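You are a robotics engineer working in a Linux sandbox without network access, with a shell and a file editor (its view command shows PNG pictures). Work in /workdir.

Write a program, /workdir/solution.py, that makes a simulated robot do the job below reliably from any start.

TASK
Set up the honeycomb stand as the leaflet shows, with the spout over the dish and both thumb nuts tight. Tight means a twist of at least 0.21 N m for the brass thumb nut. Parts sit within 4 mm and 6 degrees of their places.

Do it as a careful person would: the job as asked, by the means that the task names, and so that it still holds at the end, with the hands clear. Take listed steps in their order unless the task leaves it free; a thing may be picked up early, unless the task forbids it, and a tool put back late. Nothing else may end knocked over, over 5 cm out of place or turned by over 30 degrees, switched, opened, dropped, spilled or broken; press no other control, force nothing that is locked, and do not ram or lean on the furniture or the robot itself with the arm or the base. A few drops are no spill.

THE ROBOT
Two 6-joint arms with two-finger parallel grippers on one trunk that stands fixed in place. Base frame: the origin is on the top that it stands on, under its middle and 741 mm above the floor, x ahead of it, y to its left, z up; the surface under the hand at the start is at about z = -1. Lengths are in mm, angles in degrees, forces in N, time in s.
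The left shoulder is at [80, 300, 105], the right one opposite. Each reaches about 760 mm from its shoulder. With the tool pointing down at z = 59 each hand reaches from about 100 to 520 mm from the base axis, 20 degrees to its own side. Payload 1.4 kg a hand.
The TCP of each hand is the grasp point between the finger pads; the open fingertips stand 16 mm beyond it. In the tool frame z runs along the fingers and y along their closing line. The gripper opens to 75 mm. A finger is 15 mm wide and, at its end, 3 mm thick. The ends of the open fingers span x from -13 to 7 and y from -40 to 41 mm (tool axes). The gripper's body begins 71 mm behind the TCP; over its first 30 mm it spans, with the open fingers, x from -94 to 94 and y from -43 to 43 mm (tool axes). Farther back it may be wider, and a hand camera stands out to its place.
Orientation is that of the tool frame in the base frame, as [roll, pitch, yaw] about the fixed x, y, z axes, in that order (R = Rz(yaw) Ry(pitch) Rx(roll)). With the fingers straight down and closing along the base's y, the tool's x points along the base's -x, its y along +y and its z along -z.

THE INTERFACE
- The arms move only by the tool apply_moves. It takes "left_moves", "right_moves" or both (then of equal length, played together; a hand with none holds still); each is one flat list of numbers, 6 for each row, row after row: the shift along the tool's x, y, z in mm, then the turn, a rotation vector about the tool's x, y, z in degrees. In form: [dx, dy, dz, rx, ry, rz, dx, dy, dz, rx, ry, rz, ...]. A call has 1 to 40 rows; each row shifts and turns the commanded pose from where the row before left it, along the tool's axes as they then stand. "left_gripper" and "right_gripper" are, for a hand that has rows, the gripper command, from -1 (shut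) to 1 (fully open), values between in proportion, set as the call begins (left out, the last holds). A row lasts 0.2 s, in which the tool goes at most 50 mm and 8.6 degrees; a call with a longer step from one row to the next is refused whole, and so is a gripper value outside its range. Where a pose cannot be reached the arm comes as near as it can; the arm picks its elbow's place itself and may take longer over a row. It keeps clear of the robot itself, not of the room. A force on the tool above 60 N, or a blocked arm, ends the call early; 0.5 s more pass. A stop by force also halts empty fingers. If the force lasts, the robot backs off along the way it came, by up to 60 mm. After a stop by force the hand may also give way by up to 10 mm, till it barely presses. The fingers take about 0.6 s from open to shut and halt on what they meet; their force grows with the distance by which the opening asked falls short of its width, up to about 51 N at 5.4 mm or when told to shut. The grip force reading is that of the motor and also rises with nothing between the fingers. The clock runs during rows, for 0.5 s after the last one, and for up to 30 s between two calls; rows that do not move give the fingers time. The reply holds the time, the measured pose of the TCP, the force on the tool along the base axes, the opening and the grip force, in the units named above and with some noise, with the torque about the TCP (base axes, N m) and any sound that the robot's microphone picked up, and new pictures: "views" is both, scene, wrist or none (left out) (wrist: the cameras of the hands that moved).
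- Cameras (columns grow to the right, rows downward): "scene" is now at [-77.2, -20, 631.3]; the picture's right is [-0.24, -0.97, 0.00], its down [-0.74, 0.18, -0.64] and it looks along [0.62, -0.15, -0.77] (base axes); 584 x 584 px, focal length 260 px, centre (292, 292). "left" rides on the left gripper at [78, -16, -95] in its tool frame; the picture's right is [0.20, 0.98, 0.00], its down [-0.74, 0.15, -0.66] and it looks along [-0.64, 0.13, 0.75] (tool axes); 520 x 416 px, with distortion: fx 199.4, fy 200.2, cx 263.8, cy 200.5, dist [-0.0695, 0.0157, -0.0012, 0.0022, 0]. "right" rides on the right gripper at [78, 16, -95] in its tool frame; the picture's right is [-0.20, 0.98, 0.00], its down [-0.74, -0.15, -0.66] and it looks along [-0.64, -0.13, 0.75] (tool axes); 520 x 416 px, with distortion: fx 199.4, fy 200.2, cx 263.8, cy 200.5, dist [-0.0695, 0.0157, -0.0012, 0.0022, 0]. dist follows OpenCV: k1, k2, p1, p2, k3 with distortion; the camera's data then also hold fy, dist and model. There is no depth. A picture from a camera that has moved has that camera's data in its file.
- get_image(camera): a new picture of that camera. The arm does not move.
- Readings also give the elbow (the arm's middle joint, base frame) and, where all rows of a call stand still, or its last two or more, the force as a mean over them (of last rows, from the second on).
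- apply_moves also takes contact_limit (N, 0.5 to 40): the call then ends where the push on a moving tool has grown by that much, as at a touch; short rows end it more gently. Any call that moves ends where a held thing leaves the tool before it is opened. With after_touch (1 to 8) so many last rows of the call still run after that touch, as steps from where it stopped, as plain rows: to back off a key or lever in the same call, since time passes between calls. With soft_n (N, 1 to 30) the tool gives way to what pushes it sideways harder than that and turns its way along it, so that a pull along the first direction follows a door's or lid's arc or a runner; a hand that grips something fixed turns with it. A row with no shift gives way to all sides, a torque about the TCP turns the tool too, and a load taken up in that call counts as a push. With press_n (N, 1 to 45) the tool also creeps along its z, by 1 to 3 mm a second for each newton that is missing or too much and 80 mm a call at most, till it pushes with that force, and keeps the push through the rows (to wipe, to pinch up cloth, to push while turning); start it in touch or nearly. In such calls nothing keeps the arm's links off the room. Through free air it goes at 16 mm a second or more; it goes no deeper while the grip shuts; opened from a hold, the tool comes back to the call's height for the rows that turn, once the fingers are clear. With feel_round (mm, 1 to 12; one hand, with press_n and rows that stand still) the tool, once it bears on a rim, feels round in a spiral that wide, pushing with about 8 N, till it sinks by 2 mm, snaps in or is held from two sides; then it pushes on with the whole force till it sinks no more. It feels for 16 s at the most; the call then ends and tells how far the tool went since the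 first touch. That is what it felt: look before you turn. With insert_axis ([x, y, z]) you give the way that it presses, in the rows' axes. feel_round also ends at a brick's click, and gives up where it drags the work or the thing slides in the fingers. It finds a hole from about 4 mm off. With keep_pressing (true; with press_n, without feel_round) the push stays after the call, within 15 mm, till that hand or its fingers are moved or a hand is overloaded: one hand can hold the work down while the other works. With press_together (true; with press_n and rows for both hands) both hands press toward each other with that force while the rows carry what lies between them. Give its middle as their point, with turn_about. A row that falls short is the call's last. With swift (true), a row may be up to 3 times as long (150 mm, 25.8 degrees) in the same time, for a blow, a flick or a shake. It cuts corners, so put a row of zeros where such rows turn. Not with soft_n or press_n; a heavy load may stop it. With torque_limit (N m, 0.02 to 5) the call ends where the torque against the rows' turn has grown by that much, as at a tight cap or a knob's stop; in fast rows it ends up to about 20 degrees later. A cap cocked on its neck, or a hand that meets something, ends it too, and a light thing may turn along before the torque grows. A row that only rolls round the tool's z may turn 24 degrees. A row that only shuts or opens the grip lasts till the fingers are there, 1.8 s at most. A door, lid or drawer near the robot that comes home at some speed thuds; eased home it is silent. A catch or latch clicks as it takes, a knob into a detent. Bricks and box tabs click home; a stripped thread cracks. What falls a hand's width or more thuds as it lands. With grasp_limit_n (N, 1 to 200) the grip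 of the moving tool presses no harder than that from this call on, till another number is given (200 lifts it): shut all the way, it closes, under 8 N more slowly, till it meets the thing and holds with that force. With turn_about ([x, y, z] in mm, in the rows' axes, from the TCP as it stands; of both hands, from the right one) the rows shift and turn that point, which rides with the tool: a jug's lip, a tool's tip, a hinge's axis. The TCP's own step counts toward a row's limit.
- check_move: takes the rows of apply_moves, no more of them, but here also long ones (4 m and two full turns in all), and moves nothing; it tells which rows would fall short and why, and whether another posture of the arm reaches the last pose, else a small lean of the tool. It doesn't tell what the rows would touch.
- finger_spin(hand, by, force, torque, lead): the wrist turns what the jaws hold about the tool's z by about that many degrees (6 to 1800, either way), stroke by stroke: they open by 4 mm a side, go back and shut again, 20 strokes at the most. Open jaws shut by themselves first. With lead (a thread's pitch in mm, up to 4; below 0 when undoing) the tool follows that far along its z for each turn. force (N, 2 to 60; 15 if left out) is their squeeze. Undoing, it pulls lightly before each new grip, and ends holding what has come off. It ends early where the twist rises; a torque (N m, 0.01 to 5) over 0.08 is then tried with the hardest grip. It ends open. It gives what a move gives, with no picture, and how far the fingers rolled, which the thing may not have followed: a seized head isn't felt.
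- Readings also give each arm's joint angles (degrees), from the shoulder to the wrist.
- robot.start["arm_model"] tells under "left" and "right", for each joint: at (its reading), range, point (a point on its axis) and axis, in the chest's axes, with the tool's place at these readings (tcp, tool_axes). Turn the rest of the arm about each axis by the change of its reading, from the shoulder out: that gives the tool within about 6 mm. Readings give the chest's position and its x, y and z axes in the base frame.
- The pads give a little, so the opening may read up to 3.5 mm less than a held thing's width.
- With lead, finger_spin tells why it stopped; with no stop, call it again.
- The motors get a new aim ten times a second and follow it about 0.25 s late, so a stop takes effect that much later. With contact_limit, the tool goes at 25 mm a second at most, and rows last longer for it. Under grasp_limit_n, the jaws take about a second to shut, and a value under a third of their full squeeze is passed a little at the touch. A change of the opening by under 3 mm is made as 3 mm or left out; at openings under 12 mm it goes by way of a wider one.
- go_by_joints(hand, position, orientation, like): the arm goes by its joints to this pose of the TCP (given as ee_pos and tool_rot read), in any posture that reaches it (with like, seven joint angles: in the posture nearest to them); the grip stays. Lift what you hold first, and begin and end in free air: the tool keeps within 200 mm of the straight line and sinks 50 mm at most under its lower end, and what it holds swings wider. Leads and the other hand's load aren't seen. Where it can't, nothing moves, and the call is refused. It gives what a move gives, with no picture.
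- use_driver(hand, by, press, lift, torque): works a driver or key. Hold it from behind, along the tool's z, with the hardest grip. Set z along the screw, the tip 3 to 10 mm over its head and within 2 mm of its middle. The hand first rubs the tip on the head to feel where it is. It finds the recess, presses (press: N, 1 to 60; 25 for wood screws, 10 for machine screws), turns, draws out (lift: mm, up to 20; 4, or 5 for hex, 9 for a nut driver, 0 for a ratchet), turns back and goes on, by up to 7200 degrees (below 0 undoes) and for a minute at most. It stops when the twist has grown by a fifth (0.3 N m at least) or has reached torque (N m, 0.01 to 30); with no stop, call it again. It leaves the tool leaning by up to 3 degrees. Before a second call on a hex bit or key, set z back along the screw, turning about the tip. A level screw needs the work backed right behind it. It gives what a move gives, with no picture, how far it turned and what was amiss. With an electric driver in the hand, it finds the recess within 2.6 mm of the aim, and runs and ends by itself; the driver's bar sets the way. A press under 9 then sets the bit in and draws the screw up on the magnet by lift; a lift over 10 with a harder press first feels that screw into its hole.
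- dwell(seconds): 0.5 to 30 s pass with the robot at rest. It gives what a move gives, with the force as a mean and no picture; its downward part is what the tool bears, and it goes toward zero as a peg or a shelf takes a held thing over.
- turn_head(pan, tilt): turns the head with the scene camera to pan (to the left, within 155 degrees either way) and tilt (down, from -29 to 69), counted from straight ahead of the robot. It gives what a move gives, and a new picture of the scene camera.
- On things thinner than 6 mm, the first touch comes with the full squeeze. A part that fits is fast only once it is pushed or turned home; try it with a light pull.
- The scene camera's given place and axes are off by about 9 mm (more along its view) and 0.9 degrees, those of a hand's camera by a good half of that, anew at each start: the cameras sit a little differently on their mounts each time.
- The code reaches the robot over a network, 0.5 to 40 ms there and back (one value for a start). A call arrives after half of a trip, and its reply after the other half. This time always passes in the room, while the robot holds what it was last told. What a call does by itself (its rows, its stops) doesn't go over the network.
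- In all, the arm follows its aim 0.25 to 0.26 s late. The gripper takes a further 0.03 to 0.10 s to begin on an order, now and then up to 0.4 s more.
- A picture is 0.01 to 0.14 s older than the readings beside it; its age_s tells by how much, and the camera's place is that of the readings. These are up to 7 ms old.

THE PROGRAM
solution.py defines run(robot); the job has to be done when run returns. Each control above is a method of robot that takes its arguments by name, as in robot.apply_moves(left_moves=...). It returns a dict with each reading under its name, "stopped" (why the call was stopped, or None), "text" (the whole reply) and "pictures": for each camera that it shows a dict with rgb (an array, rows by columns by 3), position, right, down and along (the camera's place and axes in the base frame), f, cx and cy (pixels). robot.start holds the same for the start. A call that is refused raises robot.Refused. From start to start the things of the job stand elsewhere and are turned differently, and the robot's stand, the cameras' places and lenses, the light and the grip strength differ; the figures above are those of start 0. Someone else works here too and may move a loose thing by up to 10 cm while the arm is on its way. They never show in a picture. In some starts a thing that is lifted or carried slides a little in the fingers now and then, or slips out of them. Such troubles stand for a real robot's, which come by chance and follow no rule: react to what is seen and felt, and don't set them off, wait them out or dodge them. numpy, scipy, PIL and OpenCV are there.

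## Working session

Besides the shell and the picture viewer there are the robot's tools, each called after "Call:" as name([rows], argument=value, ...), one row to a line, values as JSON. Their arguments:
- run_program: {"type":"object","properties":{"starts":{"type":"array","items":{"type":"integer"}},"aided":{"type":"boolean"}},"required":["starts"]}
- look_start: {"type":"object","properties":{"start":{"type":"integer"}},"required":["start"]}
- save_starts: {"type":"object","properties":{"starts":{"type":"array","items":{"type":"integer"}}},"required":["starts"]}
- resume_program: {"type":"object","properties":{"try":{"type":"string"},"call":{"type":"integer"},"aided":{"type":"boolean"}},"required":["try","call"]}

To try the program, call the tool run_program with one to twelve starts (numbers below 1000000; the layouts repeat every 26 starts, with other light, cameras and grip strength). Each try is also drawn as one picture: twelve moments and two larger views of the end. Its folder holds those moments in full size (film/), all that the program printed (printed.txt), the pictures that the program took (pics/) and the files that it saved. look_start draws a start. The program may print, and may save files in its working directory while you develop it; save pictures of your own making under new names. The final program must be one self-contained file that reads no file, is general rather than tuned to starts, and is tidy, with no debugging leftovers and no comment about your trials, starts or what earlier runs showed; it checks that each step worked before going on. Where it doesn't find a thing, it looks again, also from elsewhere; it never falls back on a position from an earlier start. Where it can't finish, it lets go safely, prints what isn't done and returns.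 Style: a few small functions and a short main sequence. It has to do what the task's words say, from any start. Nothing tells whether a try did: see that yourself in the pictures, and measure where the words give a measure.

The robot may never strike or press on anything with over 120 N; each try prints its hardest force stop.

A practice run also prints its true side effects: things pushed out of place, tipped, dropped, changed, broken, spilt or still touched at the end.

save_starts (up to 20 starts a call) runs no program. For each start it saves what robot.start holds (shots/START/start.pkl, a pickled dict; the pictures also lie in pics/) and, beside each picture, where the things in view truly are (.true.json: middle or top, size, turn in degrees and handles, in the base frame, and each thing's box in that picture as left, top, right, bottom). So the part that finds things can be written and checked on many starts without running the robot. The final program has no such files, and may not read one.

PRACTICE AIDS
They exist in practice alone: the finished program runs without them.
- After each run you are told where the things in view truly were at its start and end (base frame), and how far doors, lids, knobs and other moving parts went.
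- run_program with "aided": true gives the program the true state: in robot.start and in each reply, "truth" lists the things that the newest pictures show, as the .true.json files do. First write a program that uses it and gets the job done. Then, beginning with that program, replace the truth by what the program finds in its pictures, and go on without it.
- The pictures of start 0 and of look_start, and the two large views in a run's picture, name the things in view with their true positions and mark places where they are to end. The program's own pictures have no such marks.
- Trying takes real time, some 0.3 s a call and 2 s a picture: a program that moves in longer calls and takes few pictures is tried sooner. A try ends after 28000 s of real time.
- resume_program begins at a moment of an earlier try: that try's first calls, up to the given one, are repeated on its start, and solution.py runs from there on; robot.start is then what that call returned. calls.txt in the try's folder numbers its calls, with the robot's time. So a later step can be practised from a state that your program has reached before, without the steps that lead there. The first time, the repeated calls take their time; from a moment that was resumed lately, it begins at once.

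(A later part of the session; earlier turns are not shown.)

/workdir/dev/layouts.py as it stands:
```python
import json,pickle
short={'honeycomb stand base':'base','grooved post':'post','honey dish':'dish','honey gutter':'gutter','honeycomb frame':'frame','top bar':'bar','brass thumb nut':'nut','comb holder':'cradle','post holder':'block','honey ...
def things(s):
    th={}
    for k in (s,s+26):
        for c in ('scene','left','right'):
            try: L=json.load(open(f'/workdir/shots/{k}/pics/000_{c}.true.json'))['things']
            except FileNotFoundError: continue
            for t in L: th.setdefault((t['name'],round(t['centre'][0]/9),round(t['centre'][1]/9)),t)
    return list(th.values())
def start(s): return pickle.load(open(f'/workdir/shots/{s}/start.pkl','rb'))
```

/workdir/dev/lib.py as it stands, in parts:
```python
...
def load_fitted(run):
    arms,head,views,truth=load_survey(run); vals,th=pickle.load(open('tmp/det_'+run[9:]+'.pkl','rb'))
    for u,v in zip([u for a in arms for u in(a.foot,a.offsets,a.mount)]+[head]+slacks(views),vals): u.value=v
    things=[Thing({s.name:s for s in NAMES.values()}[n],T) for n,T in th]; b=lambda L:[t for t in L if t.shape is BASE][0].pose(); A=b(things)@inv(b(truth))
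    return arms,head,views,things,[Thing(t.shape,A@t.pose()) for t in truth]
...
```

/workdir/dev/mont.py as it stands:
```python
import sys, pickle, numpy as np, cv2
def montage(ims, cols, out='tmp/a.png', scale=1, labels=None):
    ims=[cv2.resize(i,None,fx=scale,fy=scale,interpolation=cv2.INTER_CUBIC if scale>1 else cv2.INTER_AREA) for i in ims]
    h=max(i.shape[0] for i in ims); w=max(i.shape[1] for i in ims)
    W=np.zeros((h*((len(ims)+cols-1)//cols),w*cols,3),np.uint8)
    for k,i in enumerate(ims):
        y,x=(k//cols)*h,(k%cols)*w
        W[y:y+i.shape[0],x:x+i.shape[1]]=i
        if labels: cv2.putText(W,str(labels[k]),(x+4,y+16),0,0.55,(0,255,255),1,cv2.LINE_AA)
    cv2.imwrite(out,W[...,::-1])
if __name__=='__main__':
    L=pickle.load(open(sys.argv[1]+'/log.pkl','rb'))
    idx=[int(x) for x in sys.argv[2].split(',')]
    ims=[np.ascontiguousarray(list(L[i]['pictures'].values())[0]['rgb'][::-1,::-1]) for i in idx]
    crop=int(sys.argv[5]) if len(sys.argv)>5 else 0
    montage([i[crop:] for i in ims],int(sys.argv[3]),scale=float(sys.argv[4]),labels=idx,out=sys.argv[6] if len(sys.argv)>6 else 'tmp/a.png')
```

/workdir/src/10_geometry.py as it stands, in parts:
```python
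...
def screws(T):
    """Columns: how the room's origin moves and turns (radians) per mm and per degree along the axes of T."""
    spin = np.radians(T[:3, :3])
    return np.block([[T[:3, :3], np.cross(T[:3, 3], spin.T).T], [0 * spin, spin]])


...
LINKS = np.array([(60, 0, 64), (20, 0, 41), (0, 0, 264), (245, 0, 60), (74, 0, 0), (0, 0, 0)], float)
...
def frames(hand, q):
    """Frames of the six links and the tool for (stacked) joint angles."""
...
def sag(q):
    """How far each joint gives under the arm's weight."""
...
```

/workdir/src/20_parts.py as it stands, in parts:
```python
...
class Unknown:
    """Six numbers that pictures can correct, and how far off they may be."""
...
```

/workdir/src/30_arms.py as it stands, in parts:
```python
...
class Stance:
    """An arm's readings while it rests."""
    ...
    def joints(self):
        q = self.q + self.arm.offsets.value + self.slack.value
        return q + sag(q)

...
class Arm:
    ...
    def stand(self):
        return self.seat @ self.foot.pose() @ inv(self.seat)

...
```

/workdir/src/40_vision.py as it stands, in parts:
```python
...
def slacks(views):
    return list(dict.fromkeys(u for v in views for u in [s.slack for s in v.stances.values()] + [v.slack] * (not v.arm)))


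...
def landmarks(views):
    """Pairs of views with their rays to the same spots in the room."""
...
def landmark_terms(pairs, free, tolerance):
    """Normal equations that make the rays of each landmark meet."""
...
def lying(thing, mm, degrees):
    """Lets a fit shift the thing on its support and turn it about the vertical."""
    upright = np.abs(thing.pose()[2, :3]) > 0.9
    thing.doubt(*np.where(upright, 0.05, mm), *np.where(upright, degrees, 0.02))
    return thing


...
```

```bash
cd /workdir; cat > tmp/links.py <<'E'
exec(open('dev/lib.py').read())
IDX=([1,2,3,3,4,5],[0,2,0,1,0,2]); L0=LINKS.copy()
def fr(self,q):
    LINKS[:]=L0; LINKS[IDX]+=self.lengths.value; return self.stand()@frames(self.hand,q)
old=Stance.chain
def ch(self):
    T,m=old(self); F=self.arm.frames(self.joints()); m[self.arm.lengths]=np.transpose([screws(F[k-1])[:,a] for k,a in zip(*IDX)])
    m[self.arm.give]=m[self.slack]*sag(self.q); return T,m
for run in sys.argv[1:]:
    arms,head,views,things,truth=load_fitted(run)
    for a in arms: a.lengths=Unknown(4); a.give=Unknown(.5)
    Arm.frames=fr; Stance.chain=ch
    pairs=landmarks(views); T=[t for t in truth if t.shape not in(LEAFLET,CRADLE,BLOCK)]
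    free=[u for a in arms for u in(a.foot,a.offsets,a.mount,a.lengths,a.give)]+[head]+slacks(views)
    Q,N=fit(views,[lying(t,.3,.3) for t in T],truth,free,lambda f:landmark_terms(pairs,f,.8),(0.16,0.16,0,0,0))
    for a in arms: print(run[14:],a.lengths.value,a.give.value[1:],a.foot.value[:3],a.mount.value[:3],Q.mean().round(2))
E
python tmp/links.py runs/008_* > tmp/o1.txt & python tmp/links.py runs/009_start{19,22,24,33,36} > tmp/o2.txt; wait; cat tmp/o1.txt tmp/o2.txt
```

```text
0 [ 0.88  0.03 -1.13 -0.92  0.8   0.4 ] [-0.27 -0.13 -0.02  0.49 -0.04] [-0.   -0.32 -0.22] [-0.15 -4.45 -4.94] 0.43
0 [ 0.97  2.34 -0.97  0.21  2.16  1.84] [-0.67 -0.18  0.91 -0.02 -0.09] [21.19 -8.55 -3.86] [-0.5  -4.82 -4.84] 0.43
2 [-0.45  1.16  3.95  0.33 -1.63 -2.29] [-0.64  0.02  0.22  0.37 -0.05] [-7.07  2.93  8.47] [-1.28 -8.12 -2.78] 0.4
2 [ 0.39 -0.17 -0.04  0.36 -2.27  1.2 ] [-0.38 -0.09  0.28 -0.21  0.01] [10.77 -3.48  4.01] [-3.73 -0.75 -1.58] 0.4
27 [ 2.17  1.16 -0.39 -0.21  1.3   1.18] [-0.4  -0.03  0.41 -0.08 -0.03] [13.48  0.75  2.98] [0.39 4.33 1.97] 0.41
27 [-0.34  0.89  2.26 -0.63 -0.42 -1.4 ] [-0.22 -0.05  0.73  0.19 -0.03] [8.4  5.17 0.62] [-2.49 -4.76 -2.93] 0.41
29 [ 1.96 -0.96  0.62 -0.03 -0.1  -0.96] [-0.51 -0.06  0.26  0.06 -0.02] [ 1.7  -0.54  5.27] [-5.   -2.24 -7.02] 0.44
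29 [-0.54 -0.43  2.59  0.42 -1.79 -0.79] [-0.2  -0.04  0.3   0.73 -0.04] [ 6.46 -8.93  1.34] [0.59 3.16 7.41] 0.44
31 [ 1.84 -0.08  1.36 -0.11 -1.24 -1.05] [-0.55  0.03  0.31 -0.16 -0.  ] [6.43 0.55 0.47] [-0.84 -2.45  0.02] 0.42
31 [ 0.88  0.21  0.98  0.27 -1.6   0.15] [-0.3  -0.11  0.1   0.01 -0.04] [ 3.55 -1.66 -0.56] [3.48 2.18 2.06] 0.42
4 [-0.21  1.05  1.24  0.54  0.6  -0.19] [-0.8  -0.15  0.89 -0.38 -0.03] [15.48  5.78  0.29] [-1.48  0.38  0.73] 0.37
4 [-2.09  0.95  2.13  0.    2.05  0.21] [-0.83 -0.05  0.79 -0.17 -0.05] [1.86 1.8  5.07] [ 1.03  0.85 -5.35] 0.37
19 [-0.85  0.24  0.74 -0.19 -0.39  1.62] [-1.02 -0.13  0.73  0.42 -0.  ] [11.86  1.47  0.78] [-3.42 -4.37 -7.5 ] 0.39
19 [-0.62  0.21  2.65 -0.06 -1.52 -1.37] [-0.56 -0.09  0.6   0.43  0.01] [ 0.99 -0.44  3.54] [-0.64  1.4   2.6 ] 0.39
22 [-0.19 -0.6  -0.44  0.8   2.81  1.45] [-0.55 -0.16  0.77 -0.59 -0.05] [-3.89 -6.24  5.88] [-1.66 -1.58  4.94] 0.42
22 [ 2.92  0.63  1.36 -0.29 -2.98 -2.5 ] [-0.12 -0.02 -0.1   0.06 -0.06] [-3.15 -2.23  4.49] [ 1.1  -3.81  8.31] 0.42
24 [ 0.22  0.94 -0.58 -0.1   0.33  1.07] [-0.32 -0.12  0.3   0.49 -0.02] [ 6.98 -0.56  3.22] [ 0.85 -1.29 -3.2 ] 0.39
24 [ 0.94  2.83 -0.99 -0.03 -0.61  2.28] [ 0.12 -0.09  0.08 -0.17 -0.06] [ 7.14 -5.8   1.78] [-0.53 -6.2   6.27] 0.39
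33 [ 0.4   0.5   1.88 -1.01  0.84 -0.59] [-0.05 -0.24  0.52  0.05 -0.13] [-11.33  -3.38   7.56] [-0.99 -0.12  1.55] 0.41
33 [-0.75  0.39  2.16  0.03  1.13 -0.1 ] [-0.28 -0.03  0.38  0.09 -0.09] [ 5.4  -8.46  8.2 ] [ 6.02 -7.3  -6.64] 0.41
36 [-0.6   0.82  0.12 -0.68 -0.79  1.51] [-0.88 -0.15  0.76  0.54 -0.09] [15.18  1.25 -1.47] [ 2.39  3.39 -0.57] 0.4
36 [-0.97  0.78  1.91 -0.   -1.   -0.07] [-0.79 -0.07  0.65  0.2  -0.05] [1.9  3.57 4.24] [-2.72 -1.54 -8.1 ] 0.4
```

```bash
cd /workdir && ls && wc -l src/*.py dev/*.py && cat src/10_geometry.py src/20_parts.py
```

```text
dev
pics
runs
shots
solution.py
src
start0
tmp
  170 src/10_geometry.py
  135 src/20_parts.py
   58 src/30_arms.py
  287 src/40_vision.py
   52 dev/collect.py
   79 dev/explore_common.py
   40 dev/fitmodel.py
   42 dev/kin.py
   21 dev/kin0.py
   11 dev/layouts.py
   34 dev/lib.py
  115 dev/measure.py
   16 dev/mont.py
  115 dev/sfm.py
 1175 total
"""Sets up the honeycomb stand: dish, posts, gutter, comb frame, top bar and thumb nuts.

The robot calibrates its arms and cameras on what it sees, finds the parts by their edges, plans
grasps and paths on box models, and steers each part home with both hand cameras.
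Lengths are in mm, angles in degrees. Poses are 4 x 4 matrices in a frame with the table at z = 0.
"""
import functools
import itertools

import cv2
import numpy as np
from scipy import fft
from scipy.spatial.transform import Rotation

cv2.setNumThreads(1)
RNG = np.random.default_rng(0)
X, Y, Z = np.eye(3)


class Trouble(Exception):
    """A step did not work."""


# ---------------------------------------------------------------- poses

def pose(shift=(0, 0, 0), turn=(0, 0, 0)):
    """Poses from shifts and rotation vectors; both may be stacked."""
    shift, turn = np.broadcast_arrays(np.asarray(shift, float), np.radians(turn))
    T = np.zeros(shift.shape[:-1] + (4, 4))
    T[..., :3, :3] = Rotation.from_rotvec(turn.reshape(-1, 3).copy()).as_matrix().reshape(T.shape[:-2] + (3, 3))
    T[..., :3, 3], T[..., 3, 3] = shift, 1
    return T


def euler(shift, roll_pitch_yaw):
    return pose(shift, Rotation.from_euler("xyz", roll_pitch_yaw, True).as_rotvec(degrees=True))


def shifted(axis, by):
    return pose(np.multiply.outer(by, axis))


def turned(axis, by):
    return pose(turn=np.multiply.outer(by, axis))


def inv(T):
    out = np.zeros_like(T)
    out[..., :3, :3] = np.swapaxes(T[..., :3, :3], -1, -2)
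    out[..., :3, 3:], out[..., 3, 3] = -out[..., :3, :3] @ T[..., :3, 3:], 1
    return out


def apply(T, points):
    return np.asarray(points) @ np.swapaxes(T[..., :3, :3], -1, -2) + (T[..., None, :3, 3] if T.ndim > 2 else T[:3, 3])


def twist(T):
    """Shift and rotation vector of one pose."""
    return np.r_[T[:3, 3], Rotation.from_matrix(T[:3, :3]).as_rotvec(degrees=True)]


def screws(T):
    """Columns: how the room's origin moves and turns (radians) per mm and per degree along the axes of T."""
    spin = np.radians(T[:3, :3])
    return np.block([[T[:3, :3], np.cross(T[:3, 3], spin.T).T], [0 * spin, spin]])


def norm(v):
    return np.sqrt(np.einsum("...i,...i", v, v))


def unit(v):
    return v / (norm(v)[..., None] + 1e-12)


def line(A, B, mm, degrees=4):
    """Poses from just after A to B in even steps."""
    d = twist(inv(A) @ B)
    n = int(max(norm(d[:3]) / mm, norm(d[3:]) / degrees)) + 1
    share = np.arange(1, n + 1)[:, None] / n
    return A @ pose(share * d[:3], share * d[3:])


# ---------------------------------------------------------------- kinematics

SIDE = {"left": 1, "right": -1}
LINKS = np.array([(60, 0, 64), (20, 0, 41), (0, 0, 264), (245, 0, 60), (74, 0, 0), (0, 0, 0)], float)
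AXES = [2, 1, 1, 1, 2, 0]
RANGE = np.array([(-145, 145), (-70, 115), (-70, 85), (-88, 88), (-80, 80), (-118, 118)], float)
FLANGE = pose((166.25, 0, -44), (0, 90, 0))
MASSES = np.array([0.1, 1.24, 0.85, 0.46, 0.35, 0.5])
MASS_CENTRES = np.array([(0, 0, 20), (0, 0, 132), (120, 0, 55), (50, 0, 20), (30, 0, 0), (85, 0, -10)], float)
GIVE = np.array([0, 0.06, 0.07, 0.25, 0.9, 0.8])  # degrees per N m that the motors don't see


def frames(hand, q):
    """Frames of the six links and the tool for (stacked) joint angles."""
    q = np.radians(q)
    T, out = shifted(Y, 300 * SIDE[hand]), []
    for k, (link, axis) in enumerate(zip(LINKS, AXES)):
        S = np.tile(np.eye(4), q.shape[:-1] + (1, 1))
        a, b = (axis + 1) % 3, (axis + 2) % 3
        S[..., a, a] = S[..., b, b] = np.cos(q[..., k])
        S[..., b, a], S[..., a, b], S[..., :3, 3] = np.sin(q[..., k]), -np.sin(q[..., k]), link
        T = T @ S
        out.append(T)
    return np.stack(out + [T @ FLANGE], -3)


def angles(hand, T):
    """Joint angles for (stacked) tool poses; out of reach, the elbow leaves its range."""
    W = T @ inv(FLANGE)
    x, y, z = np.moveaxis(W[..., :3, 3] - (60, 300 * SIDE[hand], 105), -1, 0)
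    swing = np.arctan2(y, x)
    c, s = np.cos(swing)[..., None], np.sin(swing)[..., None]
    ahead, across = c * W[..., 0, :3] + s * W[..., 1, :3], c * W[..., 1, :3] - s * W[..., 0, :3]
    pitch = np.arctan2(-W[..., 2, 0], ahead[..., 0])
    r, z = np.hypot(x, y) - 20 - 74 * np.cos(pitch), z + 74 * np.sin(pitch)
    upper, fore, far = 264, np.hypot(245, 60), np.hypot(r, z)
    shoulder = np.arctan2(r, z) - np.arccos(np.clip((upper ** 2 + far ** 2 - fore ** 2) / (2 * upper * far), -1, 1))
    slope = np.arctan2(upper * np.cos(shoulder) - z, r - upper * np.sin(shoulder)) + np.arctan2(60, 245)
    return np.degrees(np.stack([swing, shoulder, slope - shoulder, pitch - slope,
                                np.arcsin(np.clip(across[..., 0], -1, 1)),
                                np.arctan2(-across[..., 2], across[..., 1])], -1))


def joint_screws(F):
    return np.transpose([screws(F[k])[:, 3 + axis] for k, axis in enumerate(AXES)])


def leeway(q):
    """Degrees to the nearest joint limit."""
    return np.minimum(q - RANGE[:, 0], RANGE[:, 1] - q).min(-1)


def sag(q):
    """How far each joint gives under the arm's weight."""
    F = frames("left", q)[..., :6, :3, :]
    centres = np.einsum("...kij,kj->...ki", F[..., :3], MASS_CENTRES) + F[..., 3]
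    beyond = np.triu(np.ones((6, 6))) * MASSES
    lever = beyond @ centres - beyond.sum(1)[:, None] * F[..., 3]
    axes = np.einsum("...kij,kj->...ki", F[..., :3], np.eye(3)[AXES])
    return GIVE * 9.81e-3 * (lever[..., 0] * axes[..., 1] - lever[..., 1] * axes[..., 0])


def beads(*chains):
    """Overlapping spheres (x, y, z, radius) along chains of such spheres."""
    out = []
    for chain in chains:
        chain = np.array(chain, float)
        out.append(chain[:1])
        for a, b in zip(chain, chain[1:]):
            out.append(np.linspace(a, b, int(norm((b - a)[:3]) / max(0.65 * (a[3] + b[3]), 10)) + 2)[1:])
    return np.vstack(out)


FINGER = beads([(4, 2, 13, 3), (-5, 12, -57, 13), (-82, 13, -59, 13), (-38, 9, -32, 9), (-1, 2, 11, 3)],
               [(-18, 9, -28, 9)])
PALM = beads(*[[(-1, y, -75, 12), (-83, y, -75, 12)] for y in (-28, 0, 28)],
             [(-44, 0, -105, 31), (-44, 0, -185, 34)], [(-82, 0, -97, 14)])
CAMERA = beads([(-8, -5, -122, 7), (66, -15, -114, 7)], [(89, -18, -109, 19)])
LIMBS = {0: beads([(15, 0, 41, 50)]), 1: beads([(0, 0, 60, 38), (0, 0, 264, 40)]),
         2: beads([(25, 0, 55, 40), (245, 0, 60, 36)]), 3: beads([(40, 0, 40, 30), (74, 0, 65, 38)])}


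def hand_spheres(hand, opening):
    """The hand in its tool frame: the fingers first, then body and camera."""
    finger = FINGER + (0, opening / 2, 0, 0)
    return np.vstack([finger, finger * (1, -1, 1, 1), PALM, CAMERA * (1, SIDE[hand], 1, 1)])
# ---------------------------------------------------------------- the parts

def box(x0, x1, y0, y1, z0, z1, T=np.eye(4)):
    """A solid as its pose and its half sizes."""
    return T @ pose(((x0 + x1) / 2, (y0 + y1) / 2, (z0 + z1) / 2)), np.abs([x1 - x0, y1 - y0, z1 - z0]) / 2


def drum(r, z0, z1):
    return [box(-0.92 * r, 0.92 * r, -0.38 * r, 0.38 * r, z0, z1, turned(Z, a)) for a in (0, 45, 90, 135)]


def edges(*corners, bulge=(0, 0)):
    """Samples (point, step, bulge) along a polyline. A bulge makes it the outline of a round body."""
    out = []
    for a, b in zip(np.array(corners, float), np.array(corners[1:], float)):
        n = int(norm(b - a) / 2.5) + 1
        share = (np.arange(n)[:, None] + 0.5) / n
        out.append(np.c_[a + share * (b - a), np.tile((b - a) / n, (n, 1)), np.interp(share, (0, 1), bulge)])
    return out


def loop(outline, z):
    return edges(*[(x, y, z) for x, y in outline + outline[:1]])


def prism(outline, z0, z1):
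    return loop(outline, z0) + loop(outline, z1) + [edges((x, y, z0), (x, y, z1))[0] for x, y in outline]


def rectangle(a, b, x=0, y=0):
    return [(x - a, y - b), (x + a, y - b), (x + a, y + b), (x - a, y + b)]


def circle(r, x=0, y=0):
    return [(x + r * np.cos(a), y + r * np.sin(a)) for a in np.linspace(0, 2 * np.pi, int(r) + 9)[1:]]


def flanks(x, z0, z1, r0, r1):
    return edges((x, 0, z0), (x, 0, z1), bulge=(r0, r1)) + edges((x, 0, z1), (x, 0, z0), bulge=(r1, r0))


class Shape:
    """Solids, visible edges, tint (warm, light, dark), the turn about z that leaves it the same,
    its other resting turns, and where it can be pinched (centre, closing line, width)."""

    def __init__(self, name, solids, lines, tint, period=360, tumbles=(), pinches=()):
        self.name, self.tint, self.period, self.pinches = name, np.float32(tint), period, pinches
        self.solids, self.halves = map(np.array, zip(*solids))
        self.edges = np.vstack(lines)
        self.corners = apply(self.solids, self.halves[:, None] * list(itertools.product((-1, 1), repeat=3)))
        self.centre = (self.corners.min((0, 1)) + self.corners.max((0, 1))) / 2
        turns = pose(turn=[(0, 0, 0), *tumbles]) @ pose(-self.centre)
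        self.rests = [shifted(Z, -apply(T, self.corners)[..., 2].min()) @ T for T in turns]


BOTH = (1, -1)
WARM, LIGHT, DARK = np.eye(3)
BASE = Shape("base", [box(-150, 150, -79, 79, 0, 28)],
             prism(rectangle(150, 79), 0, 28) + loop(circle(31, y=-42), 34) + loop(circle(27, y=-42), 34)
             + loop(rectangle(11.4, 23.4, 110, 29), 28) + loop(rectangle(11.4, 23.4, -110, 29), 28), WARM)
DISH = Shape("dish", drum(29, 24, 34) + drum(26, 0, 24),
             loop(circle(30), 34) + loop(circle(27), 34) + loop(circle(26), 0) + flanks(0, 0, 34, 26, 30),
             LIGHT - WARM, 0, [180 * X],
             [((28 * x, 28 * y, 24), (x, y, 0), 3) for x, y in circle(1)] + [((0, 0, 24), (x, y, 0), 59) for x, y in circle(1)])
POST = Shape("post", [box(-11, 3, -23, 23, 0, 190), box(-11, 11, -23, 23, 0, 66), box(-6.1, -1.9, -2.1, 2.1, 190, 209)]
             + [box(-11, 11, 13 * s, 23 * s, 0, 190) for s in BOTH],
             [edges((x, y, 0), (x, y, 190))[0] for x, y in rectangle(11, 23)] + loop(rectangle(11, 23), 0)
             + loop([(11, 15), (11, 23), (-11, 23), (-11, -23), (11, -23), (11, -15), (3, -15), (3, 15)], 190)
             + edges((11, 13, 186), (11, 13, 66), (11, -13, 66), (11, -13, 186)) + flanks(-4, 191, 209, 3, 3),
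             WARM, 360, [90 * Y, -90 * Y, 90 * X, -90 * X],
             [((0, 0, z), Y, 46) for z in (60, 90, 120, 150, 178)] + [((0, 0, 52), X, 22)]
             + [((0, 13 * s, z), X, 22) for z in (90, 130, 175) for s in BOTH])
TRAY = [(10, -43), (94, 0), (94, 43), (-94, 43), (-94, 0), (-10, -43)]
GUTTER = Shape("gutter", [box(-94, 94, 41, 43, 0, 22), box(-94, 94, 0, 43, 0, 2)]
               + [solid for s in BOTH for solid in (
                   box(92 * s, 94 * s, 0, 43, 0, 22), box(92 * s, 106 * s, 9, 33, 0, 22),
                   box(-47, 47, 0, 2, 0, 22, pose((52 * s, -21.5, 0), 27.1 * s * Z)),
                   box(-47, 47, 0, 40, 0, 2, pose((52 * s, -21.5, 0), 27.1 * s * Z)))],
               edges(*[(x, y, 22) for x, y in TRAY]) + loop(TRAY, 0) + [edges((x, y, 0), (x, y, 22))[0] for x, y in TRAY]
               + edges(*[(x, y, 22) for x, y in ((9, -41.2), (92, 1.2), (92, 41), (-92, 41), (-92, 1.2), (-9, -41.2))])
               + prism(rectangle(6, 12, 100, 21), 0, 22) + prism(rectangle(6, 12, -100, 21), 0, 22),
               0.3 * LIGHT - WARM, 360, [180 * X, -90 * X],
               [((x, 42, 13), Y, 2) for x in (-70, -35, 0, 35, 70)]
               + [((x * s, 0.512 * x - 47, 13), (43 * s, -84, 0), 2) for x in (22, 45, 68) for s in BOTH])
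FRAME = Shape("comb frame", [box(-106, 106, -12, 12, 0, 100)],
              prism(rectangle(106, 12), 0, 100) + edges((-98, 12, 10), (-98, 12, 90), (98, 12, 90), (98, 12, 10))
              + edges((-98, -12, 10), (-98, -12, 90), (98, -12, 90), (98, -12, 10)), WARM, 180, [90 * X],
              [((x, 0, 94), Y, 24) for x in range(-80, 81, 20)])
BAR = Shape("top bar", [box(-127, 127, -18, 18, 0, 12)],
            prism(rectangle(127, 18), 0, 12) + [e for s in BOTH for z in (0, 12) for e in loop(circle(3.8, 114 * s), z)],
            WARM, 180, [90 * X],
            [((x, 0, 8), Y, 36) for x in range(-90, 91, 30)] + [((x, 6 * s, 6), Z, 12) for x in (-60, 0, 60) for s in BOTH])
NUT = Shape("thumb nut", drum(14, 0, 16),
            [e for r in (13.8, 2.8) for z in (0, 16) for e in loop(circle(r), z)] + flanks(0, 0, 16, 13.8, 13.8),
            WARM, 0, [90 * X], [((0, 0, 9), Y, 27)])
CRADLE = Shape("comb holder", [box(-115, 115, -40, 40, 0, 22)], prism(rectangle(115, 40), 0, 22), DARK, 180)
BLOCK = Shape("post holder", [box(-75, 75, -40, 40, 0, 28)], prism(rectangle(75, 40), 0, 28), DARK, 180, [90 * X, 90 * Y])
LEAFLET = Shape("leaflet", [box(-210, 210, 0, 4, 0, 303, pose((0, -127, 1), -29.2 * X))],
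                edges((-211, -127, 1), (211, -127, 1), (211, 21, 266), (-211, 21, 266), (-211, -127, 1)), LIGHT)
PLATE = Shape("arm plate", [box(-40, 40, -104, 104, 0, 12)], prism(rectangle(40, 104), 0, 12), DARK)


class Unknown:
    """Six numbers that pictures can correct, and how far off they may be."""

    def __init__(self, *spread):
        self.value, self.spread = np.zeros(6), np.repeat(spread, 6 // len(spread)).astype(float)

    def pose(self):
        return pose(self.value[:3], self.value[3:])


class Thing:
    """A part that lies in the room or rides in an arm's tool frame."""

    def __init__(self, shape, T):
        self.shape = shape
        self.put(T)

    def put(self, T, arm=None, spread=(1, 1)):
        self.arm, self.middle, self.error = arm, T @ pose(self.shape.centre), Unknown(*spread)

    def doubt(self, *spread):
        self.put(self.local(), self.arm, spread)

    def local(self):
        return self.middle @ self.error.pose() @ pose(-self.shape.centre)

    def pose(self):
        return self.arm.tool() @ self.local() if self.arm else self.local()

    def chain(self, view):
        """Its pose when the view was taken, and how each unknown moves it."""
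        tool, moves = view.stances[self.arm].chain() if self.arm else (np.eye(4), {})
        return tool @ self.local(), {**moves, self.error: screws(tool @ self.middle @ self.error.pose())}
```

```bash
cd /workdir && cat src/30_arms.py src/40_vision.py
```

```text
# ---------------------------------------------------------------- the arms

MOUNT = {"left": euler((76.7, -15.6, -95), (-41.05, 0, 78.3)), "right": euler((76.7, 15.6, -95), (-41.05, 0, 101.7))}
STIFFNESS = np.radians([80, 80, 80, 10, 10, 10]) * 1000  # N mm per degree
PLAY = np.array([0.11, 0, 0, 0, 0, 0])


class Stance:
    """An arm's readings while it rests."""

    def __init__(self, arm, q):
        self.arm, self.q, self.slack = arm, q, Unknown(0.1, 0.06, 0.06, 0.1, 0.12, 0.15)

    def joints(self):
        q = self.q + self.arm.offsets.value + self.slack.value
        return q + sag(q)

    def chain(self):
        """The tool's pose, and how each unknown moves it."""
        arm, F = self.arm, self.arm.frames(self.joints())
        moves = joint_screws(F)
        return F[6], {arm.foot: screws(arm.seat @ arm.foot.pose()), arm.offsets: moves, self.slack: moves}


class Arm:
    """One arm with its calibration. Joint angles are true ones, unless they are called read or aimed."""

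    def __init__(self, robot, hand):
        self.robot, self.hand, self.seat = robot, hand, pose((60, 300 * SIDE[hand], 0))
        self.foot, self.offsets, self.mount = Unknown(10, 1.2), Unknown(0.1, 0.7, 0.7, 2.5, 2.5, 2.5), Unknown(3, 0.4)
        self.aim = euler(robot.start[hand + "_ee_pos"], robot.start[hand + "_tool_rot"])
        self.read = angles(hand, self.aim)
        self.stance, self.trim = Stance(self, self.read), np.zeros(6)
        self.note(robot.start)

    def note(self, reply):
        hand = self.hand
        self.read = angles(hand, euler(reply[hand + "_ee_pos"], reply[hand + "_tool_rot"]))
        q = np.clip(self.stance.q, self.read - PLAY, self.read + PLAY)
        if np.abs(q - self.stance.q).max() > 1e-6:
            self.stance = Stance(self, q)
        self.opening = reply[hand + "_gripper_width"]

    def stand(self):
        return self.seat @ self.foot.pose() @ inv(self.seat)

    def frames(self, q):
        return self.stand() @ frames(self.hand, q)

    def tool(self):
        return self.frames(self.stance.joints())[6]

    def spheres(self, q, opening):
        """Centres and radii: the hand, then the links from the wrist back to the shoulder."""
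        F = self.frames(q)
        bodies = [(6, hand_spheres(self.hand, opening))] + [(k, LIMBS[k]) for k in (3, 2, 1, 0)]
        return (np.concatenate([apply(F[..., k, :, :], s[:, :3]) for k, s in bodies], -2),
                np.concatenate([s[:, 3] for _, s in bodies]))
# ---------------------------------------------------------------- seeing

POLE = beads([(-5, 0, 30, 52), (-5, 0, 75, 48)], [(-10, 0, 115, 24), (-140, 0, 480, 24)], [(-110, 0, 590, 95)])
OPPONENT = np.float32([(0.33, 0.34, 0.33), (0.7, 0, -0.7), (0.35, -0.7, 0.35)])


class View:
    """A picture with the arms' stances at that moment."""

    def __init__(self, picture, arms, arm=None, mount=None):
        self.arm, self.mount = arm, arm.mount if arm else mount
        self.stances, self.openings = {a: a.stance for a in arms}, {a: a.opening for a in arms}
        self.rgb = np.ascontiguousarray(picture["rgb"], np.uint8)
        self.image = cv2.GaussianBlur(np.float32(self.rgb) @ OPPONENT.T, (0, 0), 0.6)
        self.focal = np.array([picture["f"], picture.get("fy", picture["f"])])
        self.centre, self.dist = np.array([picture["cx"], picture["cy"]]) - 0.5, np.array(picture.get("dist", np.zeros(5)))
        self.given, self.slack = pose(picture["position"]), Unknown(0.5, 0.1)
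        self.given[:3, :3] = Rotation.from_matrix(np.c_[picture["right"], picture["down"], picture["along"]]).as_matrix()

    def chain(self):
        """The camera's pose, and how each unknown moves it."""
        if self.arm:
            tool, moves = self.stances[self.arm].chain()
            C = tool @ MOUNT[self.arm.hand] @ self.mount.pose()
        else:
            C = self.given @ self.slack.pose() @ self.mount.pose()
            moves = {self.slack: screws(C)}
        return C, {**moves, self.mount: screws(C)}

    def project(self, points):
        """Pixels of points in the camera's frame, and which of them lie in the picture."""
        k1, k2, p1, p2 = map(float, self.dist[:4])
        depth = np.maximum(points[..., 2], 1)
        x, y = points[..., 0] / depth, points[..., 1] / depth
        r2 = np.minimum(x * x + y * y, 9)
        scale = 1 + r2 * (k1 + k2 * r2) + 2 * (p1 * y + p2 * x)
        u = (x * scale + p2 * r2) * float(self.focal[0]) + float(self.centre[0])
        v = (y * scale + p1 * r2) * float(self.focal[1]) + float(self.centre[1])
        inside = (depth > 20) & (r2 < 3.5) & (u > 3) & (v > 3) & (u < self.rgb.shape[1] - 4) & (v < self.rgb.shape[0] - 4)
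        return np.stack([u, v], -1), inside

    def rays(self, pixels):
        flat = cv2.undistortPoints(((pixels - self.centre) / self.focal)[:, None], np.eye(3), self.dist)[:, 0]
        return unit(np.c_[flat, np.ones(len(flat))])

    def blockers(self, things):
        """All that can hide something: solids and spheres."""
        spheres = [np.c_[a.spheres(s.joints(), self.openings[a])] for a, s in self.stances.items()]
        return [(t.chain(self)[0], t.shape) for t in things], np.vstack(spheres + [POLE])


def free_length(eye, rays, placed, spheres):
    """How far each ray from the eye gets."""
    to = spheres[:, :3] - eye
    along = rays @ to.T
    hit = (along ** 2 > norm(to) ** 2 - spheres[:, 3] ** 2) & (along > 30)
    length = np.where(hit, along - spheres[:, 3], 1e4).min(1, initial=1e4)
    for T, shape in placed:
        to = apply(T, shape.centre) - eye
        near = (rays @ to) ** 2 > to @ to - norm(shape.corners - shape.centre).max() ** 2
        if near.any():
            A = inv(T @ shape.solids)
            way = A[:, :3, :3] @ rays[near].T + 1e-9
            middle, half = -apply(A, eye[None]).transpose(0, 2, 1) / way, np.abs((shape.halves[..., None] - 0.3) / way)
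            enter, leave = (middle - half).max(1), (middle + half).min(1)
            length[near] = np.minimum(length[near], np.where((leave > enter) & (enter > 0), enter, 1e4).min(0))
    return length


def outline(view, C, T, shape, blockers):
    """A part's visible edge samples, some pixels apart: points, pixels and the edges' directions in the picture."""
    points, steps = apply(T, shape.edges[:, :3]), shape.edges[:, 3:6] @ T[:3, :3].T
    points += shape.edges[:, 6:] * unit(np.cross(steps, points - C[:3, 3]))
    (pixels, ahead), (inside, _) = view.project(apply(inv(C), np.array([points, points + steps])))
    keep = np.flatnonzero(np.diff(np.cumsum(norm(ahead - pixels) * inside) // 3.5, prepend=0))
    sight = points[keep] - C[:3, 3]
    keep = keep[free_length(C[:3, 3], unit(sight), *blockers) > norm(sight) - 0.5]
    return points[keep], pixels[keep], unit(ahead - pixels)[keep]


def crossings(view, pixels, along, reach):
    """Offsets and strengths of the six clearest edges that run beside each sample."""
    across = along[:, ::-1] * (1, -1)
    offsets = np.arange(-reach - 2, reach + 2.1, 0.5)
    rows = [cv2.remap(view.image, np.float32((pixels + side * along)[:, None] + across[:, None] * offsets[:, None]),
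                      None, cv2.INTER_CUBIC, borderMode=cv2.BORDER_REPLICATE) for side in (-1.5, 0, 1.5)]
    mean = sum(rows) / 3
    slope, skew = norm(mean[:, 2:] - mean[:, :-2]), norm(rows[2] - rows[0])[:, 2:-2] / 3
    a, b, c = slope[:, :-2], slope[:, 1:-1], slope[:, 2:]
    clutter = cv2.blur(slope, (21, 1))[:, 1:-1]
    strength = ((b > a) & (b >= c)) * b ** 2 / (b ** 2 + (1.2 + 0.8 * clutter) ** 2 + (3 * skew) ** 2)
    place = offsets[2:-2] + np.clip(0.25 * (c - a) / np.maximum(2 * b - a - c, 1e-6), -0.5, 0.5)
    best = np.argsort(-strength, 1)[:, :6]
    return np.take_along_axis(place, best, 1), np.take_along_axis(strength, best, 1) ** 2


def columns(free, moves, against):
    """How the free unknowns, in units of their spread, move one body against another."""
    zero = np.zeros((6, 6))
    return np.hstack([(moves.get(u, zero) - against.get(u, zero)) * u.spread for u in free])


def edge_terms(views, things, scenery, free, loose):
    """For all visible samples: pixels per unknown, the edges found beside them, and whose samples they are."""
    terms = [(np.zeros((0, 6 * len(free))), np.zeros((0, 6)), np.zeros((0, 6)), np.zeros(0, int))]
    for view in views:
        (C, camera_moves), blockers = view.chain(), view.blockers({*scenery, *things})
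        for k, thing in enumerate(things):
            T, moves = thing.chain(view)
            points, pixels, along = outline(view, C, T, thing.shape, blockers)
            if len(points):
                nudged = view.project(apply(inv(C), points[:, None] + 0.1 * np.eye(3)))[0]
                push = 10 * np.einsum("nij,nj->ni", nudged - pixels[:, None], along[:, ::-1] * (1, -1))
                J = np.c_[push, np.cross(points, push)] @ columns(free, moves, camera_moves)
                reach = int(np.clip(2 * loose * norm(J).max(), 3, 24))
                terms.append((J, *crossings(view, pixels, along, reach), np.full(len(J), k)))
    return [np.concatenate(t) for t in zip(*terms)]


def align(J, offsets, strengths, H, g, starts):
    """Draws the samples onto the edges from many starts at once. Gives the best step and how well each sample fits."""
    steps = RNG.normal(size=(starts, len(g))) * np.linspace(0, 1.4, starts)[:, None] ** 0.5
    for blur in (3, 3, 2, 2, 1.4, 1.4, 1, 1, 0.7, 0.6, 0.6)[0 if starts > 1 else 5:]:
        miss = offsets - (steps @ J.T)[..., None]
        pull = strengths * np.exp(-0.5 * (miss / blur) ** 2)
        fit = pull.sum(-1)
        score = np.log(fit + 0.15).sum(1) + steps @ g - 0.5 * (steps @ H * steps).sum(1)
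        order = np.argsort(-score)[:1 + len(steps) * (blur > 0.6) * 3 // 4]
        share = 0.6 / (fit[order] + 0.15) / blur ** 2
        ahead = (share * (pull * offsets).sum(-1)[order]) @ J + g
        steps = np.linalg.solve(J.T * (share * fit[order])[:, None] @ J + H, ahead[..., None])[..., 0]
    return steps[0], np.minimum(fit[order[0]], 1)


def advance(free, step):
    for unknown, part in zip(free, step.reshape(-1, 6)):
        unknown.value += part * unknown.spread


def prior(free):
    return np.eye(6 * len(free)), -np.concatenate([u.value / u.spread for u in free])


def slacks(views):
    return list(dict.fromkeys(u for v in views for u in [s.slack for s in v.stances.values()] + [v.slack] * (not v.arm)))


def fit(views, things, scenery, also=(), known=prior, rounds=(1, 0.3, 0)):
    """Corrects the things' poses, and other unknowns too. Gives for each thing its fit (0 to 1) and its sample count."""
    free = [t.error for t in things] + list(also)
    for loose in rounds:
        J, offsets, strengths, owner = edge_terms(views, things, scenery, free, loose)
        step, fits = align(J, offsets, strengths, *known(free), 1 + int(40 * loose ** 2))
        advance(free, step)
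    counts = np.bincount(owner, minlength=len(things))
    return np.bincount(owner, fits, len(things)) / (counts + 3), counts


def landmarks(views):
    """Pairs of views with their rays to the same spots in the room."""
    sift, found, pairs = cv2.SIFT_create(900, contrastThreshold=0.02, enable_precise_upscale=True), [], []
    for view in views:
        spots, looks = sift.detectAndCompute(cv2.cvtColor(view.rgb, cv2.COLOR_RGB2GRAY), None)
        if len(spots) > 10:
            rays, C = view.rays(np.array([s.pt for s in spots])), view.chain()[0]
            room = free_length(C[:3, 3], rays @ C[:3, :3].T, [], view.blockers([])[1] + (0, 0, 0, 5)) > 2000
            found.append((view, rays[room], unit(np.sqrt(looks[room]))))
    for (v, a, first), (w, b, second) in itertools.combinations(found, 2):
        if min(len(a), len(b)) > 10:
            apart = 1 - first @ second.T
            mate, two = apart.argmin(1), np.partition(apart, 1, axis=1)
            good = (two[:, 0] < 0.55 * two[:, 1]) & (apart.argmin(0)[mate] == np.arange(len(a)))
            if good.sum() > 7:
                pairs.append((v, w, a[good], b[mate[good]]))
    return pairs


def landmark_terms(pairs, free, tolerance):
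    """Normal equations that make the rays of each landmark meet."""
    H, g = prior(free)
    chains = {view: view.chain() for view in {view for pair in pairs for view in pair[:2]}}
    for v, w, a, b in pairs:
        (A, first), (B, second) = chains[v], chains[w]
        a, b, t = a @ A[:3, :3].T, b @ B[:3, :3].T, (B - A)[:3, 3]
        scale = 200 / (np.hypot(norm(np.cross(t, a)), norm(np.cross(t, b))) + 1)
        normal = np.cross(a, b)
        miss, push = scale * (normal @ t), normal - np.outer(normal @ unit(t), unit(t))
        J = scale[:, None] * np.c_[push, np.cross(B[:3, 3], push) + np.cross(b, np.cross(t, a))]
        weighted, S = 2 * J.T * (tolerance / (tolerance ** 2 + miss ** 2)) ** 2, columns(free, second, first)
        H, g = H + S.T @ (weighted @ J) @ S, g - S.T @ (weighted @ miss)
    return H, g


CELL = 4
GRID = np.stack(np.meshgrid(np.arange(-80, 944, CELL), np.arange(-864, 864, CELL), [0], indexing="ij"), -1)[:, :, 0]


def overheads(views, scenery):
    """Gives a function: for a height, the tints and edge directions that the views agree on over the table."""
    prepared = []
    for view in views:
        C, (rows, cols) = view.chain()[0], view.rgb.shape[:2]
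        rays = view.rays(np.mgrid[0:rows:4, 0:cols:4][::-1].reshape(2, -1).T + 1.5) @ C[:3, :3].T
        length = free_length(C[:3, 3], rays, *view.blockers(scenery))
        ground = C[:3, 3] + rays * C[2, 3] / np.maximum(-rays[:, 2:], 1e-3)
        bare = (length > 2000) & (np.abs(ground[:, 0] - 300) < 260) & (np.abs(ground[:, 1]) < 560)
        if bare.sum() > 50:
            rgb = (view.rgb + 8.0) / (np.median(view.rgb[::4, ::4].reshape(-1, 3)[bare], 0) + 8)
            warm, light = np.clip(2 * np.log(rgb[..., 0] / rgb[..., 2]) - 0.25, 0, 1), np.log(rgb.mean(2))
            tints = np.dstack([warm, np.clip(2.5 * light - 0.3, 0, 1) * (1 - warm), np.clip(-1.6 * light - 0.3, 0, 1) * (1 - warm)])
            depth = cv2.resize(cv2.erode(np.float32(length).reshape(view.rgb[::4, ::4].shape[:2]), None), (cols, rows),
                               interpolation=cv2.INTER_NEAREST)
            prepared.append((view, np.float32(inv(C)), np.float32(np.dstack([tints, depth]))))

    @functools.cache
    def overhead(z):
        tints, grain, count = 0, 0, 1.0
        for view, A, layers in prepared:
            points = apply(A, np.float32(GRID + z * Z))
            pixels, inside = view.project(points)
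            layers, image = (cv2.remap(m, pixels, None, cv2.INTER_LINEAR, borderMode=cv2.BORDER_REPLICATE) for m in (layers, view.image))
            seen = inside & (layers[..., 3] > norm(points))
            slope = cv2.Sobel(image, -1, 0, 1, scale=1 / 8) + 1j * cv2.Sobel(image, -1, 1, 0, scale=1 / 8)
            doubled = np.einsum("ijk,ijk->ij", slope, slope)
            tints, grain, count = tints + layers[..., :3] * seen[..., None], grain + seen * doubled / (np.abs(doubled) + 40), count + seen
        return tints / count[..., None], grain / count
    return overhead


def candidates(shape, rest, overhead, count):
    """The likeliest poses of a shape that lies on the table in the given way, with their scores."""
    def stamp(points, values, blur):
        template = np.zeros(GRID.shape[:2], np.complex64)
        np.add.at(template, tuple(np.rint(points[:, :2] / CELL).astype(int).T), values)
        return np.conj(fft.fft2(template)) * blur

    blur = np.float32(np.exp(-16 * (fft.fftfreq(len(GRID))[:, None] ** 2 + fft.fftfreq(GRID.shape[1]) ** 2)))
    top = apply(rest, shape.corners[0])[:, 2].max()
    points, steps = apply(rest, shape.edges[:, :3]), unit(shape.edges[:, 3:6]) @ rest[:3, :3].T
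    rim = (np.abs(points[:, 2] - top) < 7) & (np.abs(steps[:, 2]) < 0.5)
    layers = [(fft.fft2(overhead(round(top))[1]), points[rim], -(steps[rim, 0] + 1j * steps[rim, 1]) ** 2 / rim.sum(), 2)]
    flat = np.mgrid[-230:231:3, -130:131:3, 0:1].reshape(3, -1).T
    levels = np.arange(top, 10, -55)
    for z in levels:
        gap = box_gaps(flat + (z - 2) * Z, rest @ shape.solids, shape.halves)
        core, halo = gap < 1, (gap > 5) & (gap < 14)
        values = 0.6 * (core / core.sum() - 0.7 * halo / halo.sum()) / len(levels)
        layers.append((fft.fft2(overhead(round(z))[0] @ shape.tint), flat[core | halo], values[core | halo], 0))
    yaws = np.arange(0, max(shape.period, 1) if abs(rest[2, 2]) > 0.9 else 360, min(800 / norm(points[:, :2]).max(), 30))
    scores = np.array([fft.ifft2(sum(spectrum * stamp(apply(turned(Z, yaw), at), values * np.exp(1j * spin * np.radians(yaw)), blur)
                                     for spectrum, at, values, spin in layers)).real for yaw in yaws], np.float32)
    for _ in range(count):
        k, i, j = np.unravel_index(scores.argmax(), scores.shape)
        yield scores[k, i, j], pose(GRID[i, j], yaws[k] * Z) @ rest
        scores[np.cos(np.radians(yaws - yaws[k])) > 0.7, max(i - 6, 0):i + 7, max(j - 6, 0):j + 7] = -1


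def box_gaps(points, solids, halves):
    """Distance from each point to the nearest solid."""
    return norm(np.maximum(np.abs(apply(inv(solids), points)) - halves[:, None], 0)).min(0)


def overlaps(thing, others):
    core = apply(thing.pose(), 0.7 * thing.shape.edges[::5, :3] + 0.3 * thing.shape.centre)
    return any(box_gaps(core, o.pose() @ o.shape.solids, o.shape.halves).min() == 0 for o in others)


def lying(thing, mm, degrees):
    """Lets a fit shift the thing on its support and turn it about the vertical."""
    upright = np.abs(thing.pose()[2, :3]) > 0.9
    thing.doubt(*np.where(upright, 0.05, mm), *np.where(upright, degrees, 0.02))
    return thing


def search(shape, rests, views, overhead, scenery, count):
    """The best match for a shape on the table, and how well it fits."""
    best, best_score, best_fit = None, -1, 0
    guesses = sorted((c for rest in rests for c in candidates(shape, rest, overhead, count)), key=lambda c: -c[0])
    for score, T in guesses[:count + 3 * len(rests) - 3]:
        thing = lying(Thing(shape, T), 4, min(450 / norm(shape.corners[..., :2]).max(), 20))
        if score > 0.5 * guesses[0][0] and not overlaps(thing, scenery):
            quality = fit(views, [thing], scenery)[0][0]
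            DEBUG.append((score, quality, thing))
            if quality + 0.3 * score > best_score:
                best, best_score, best_fit = thing, quality + 0.3 * score, quality
    return best, best_fit
DEBUG=[]
```

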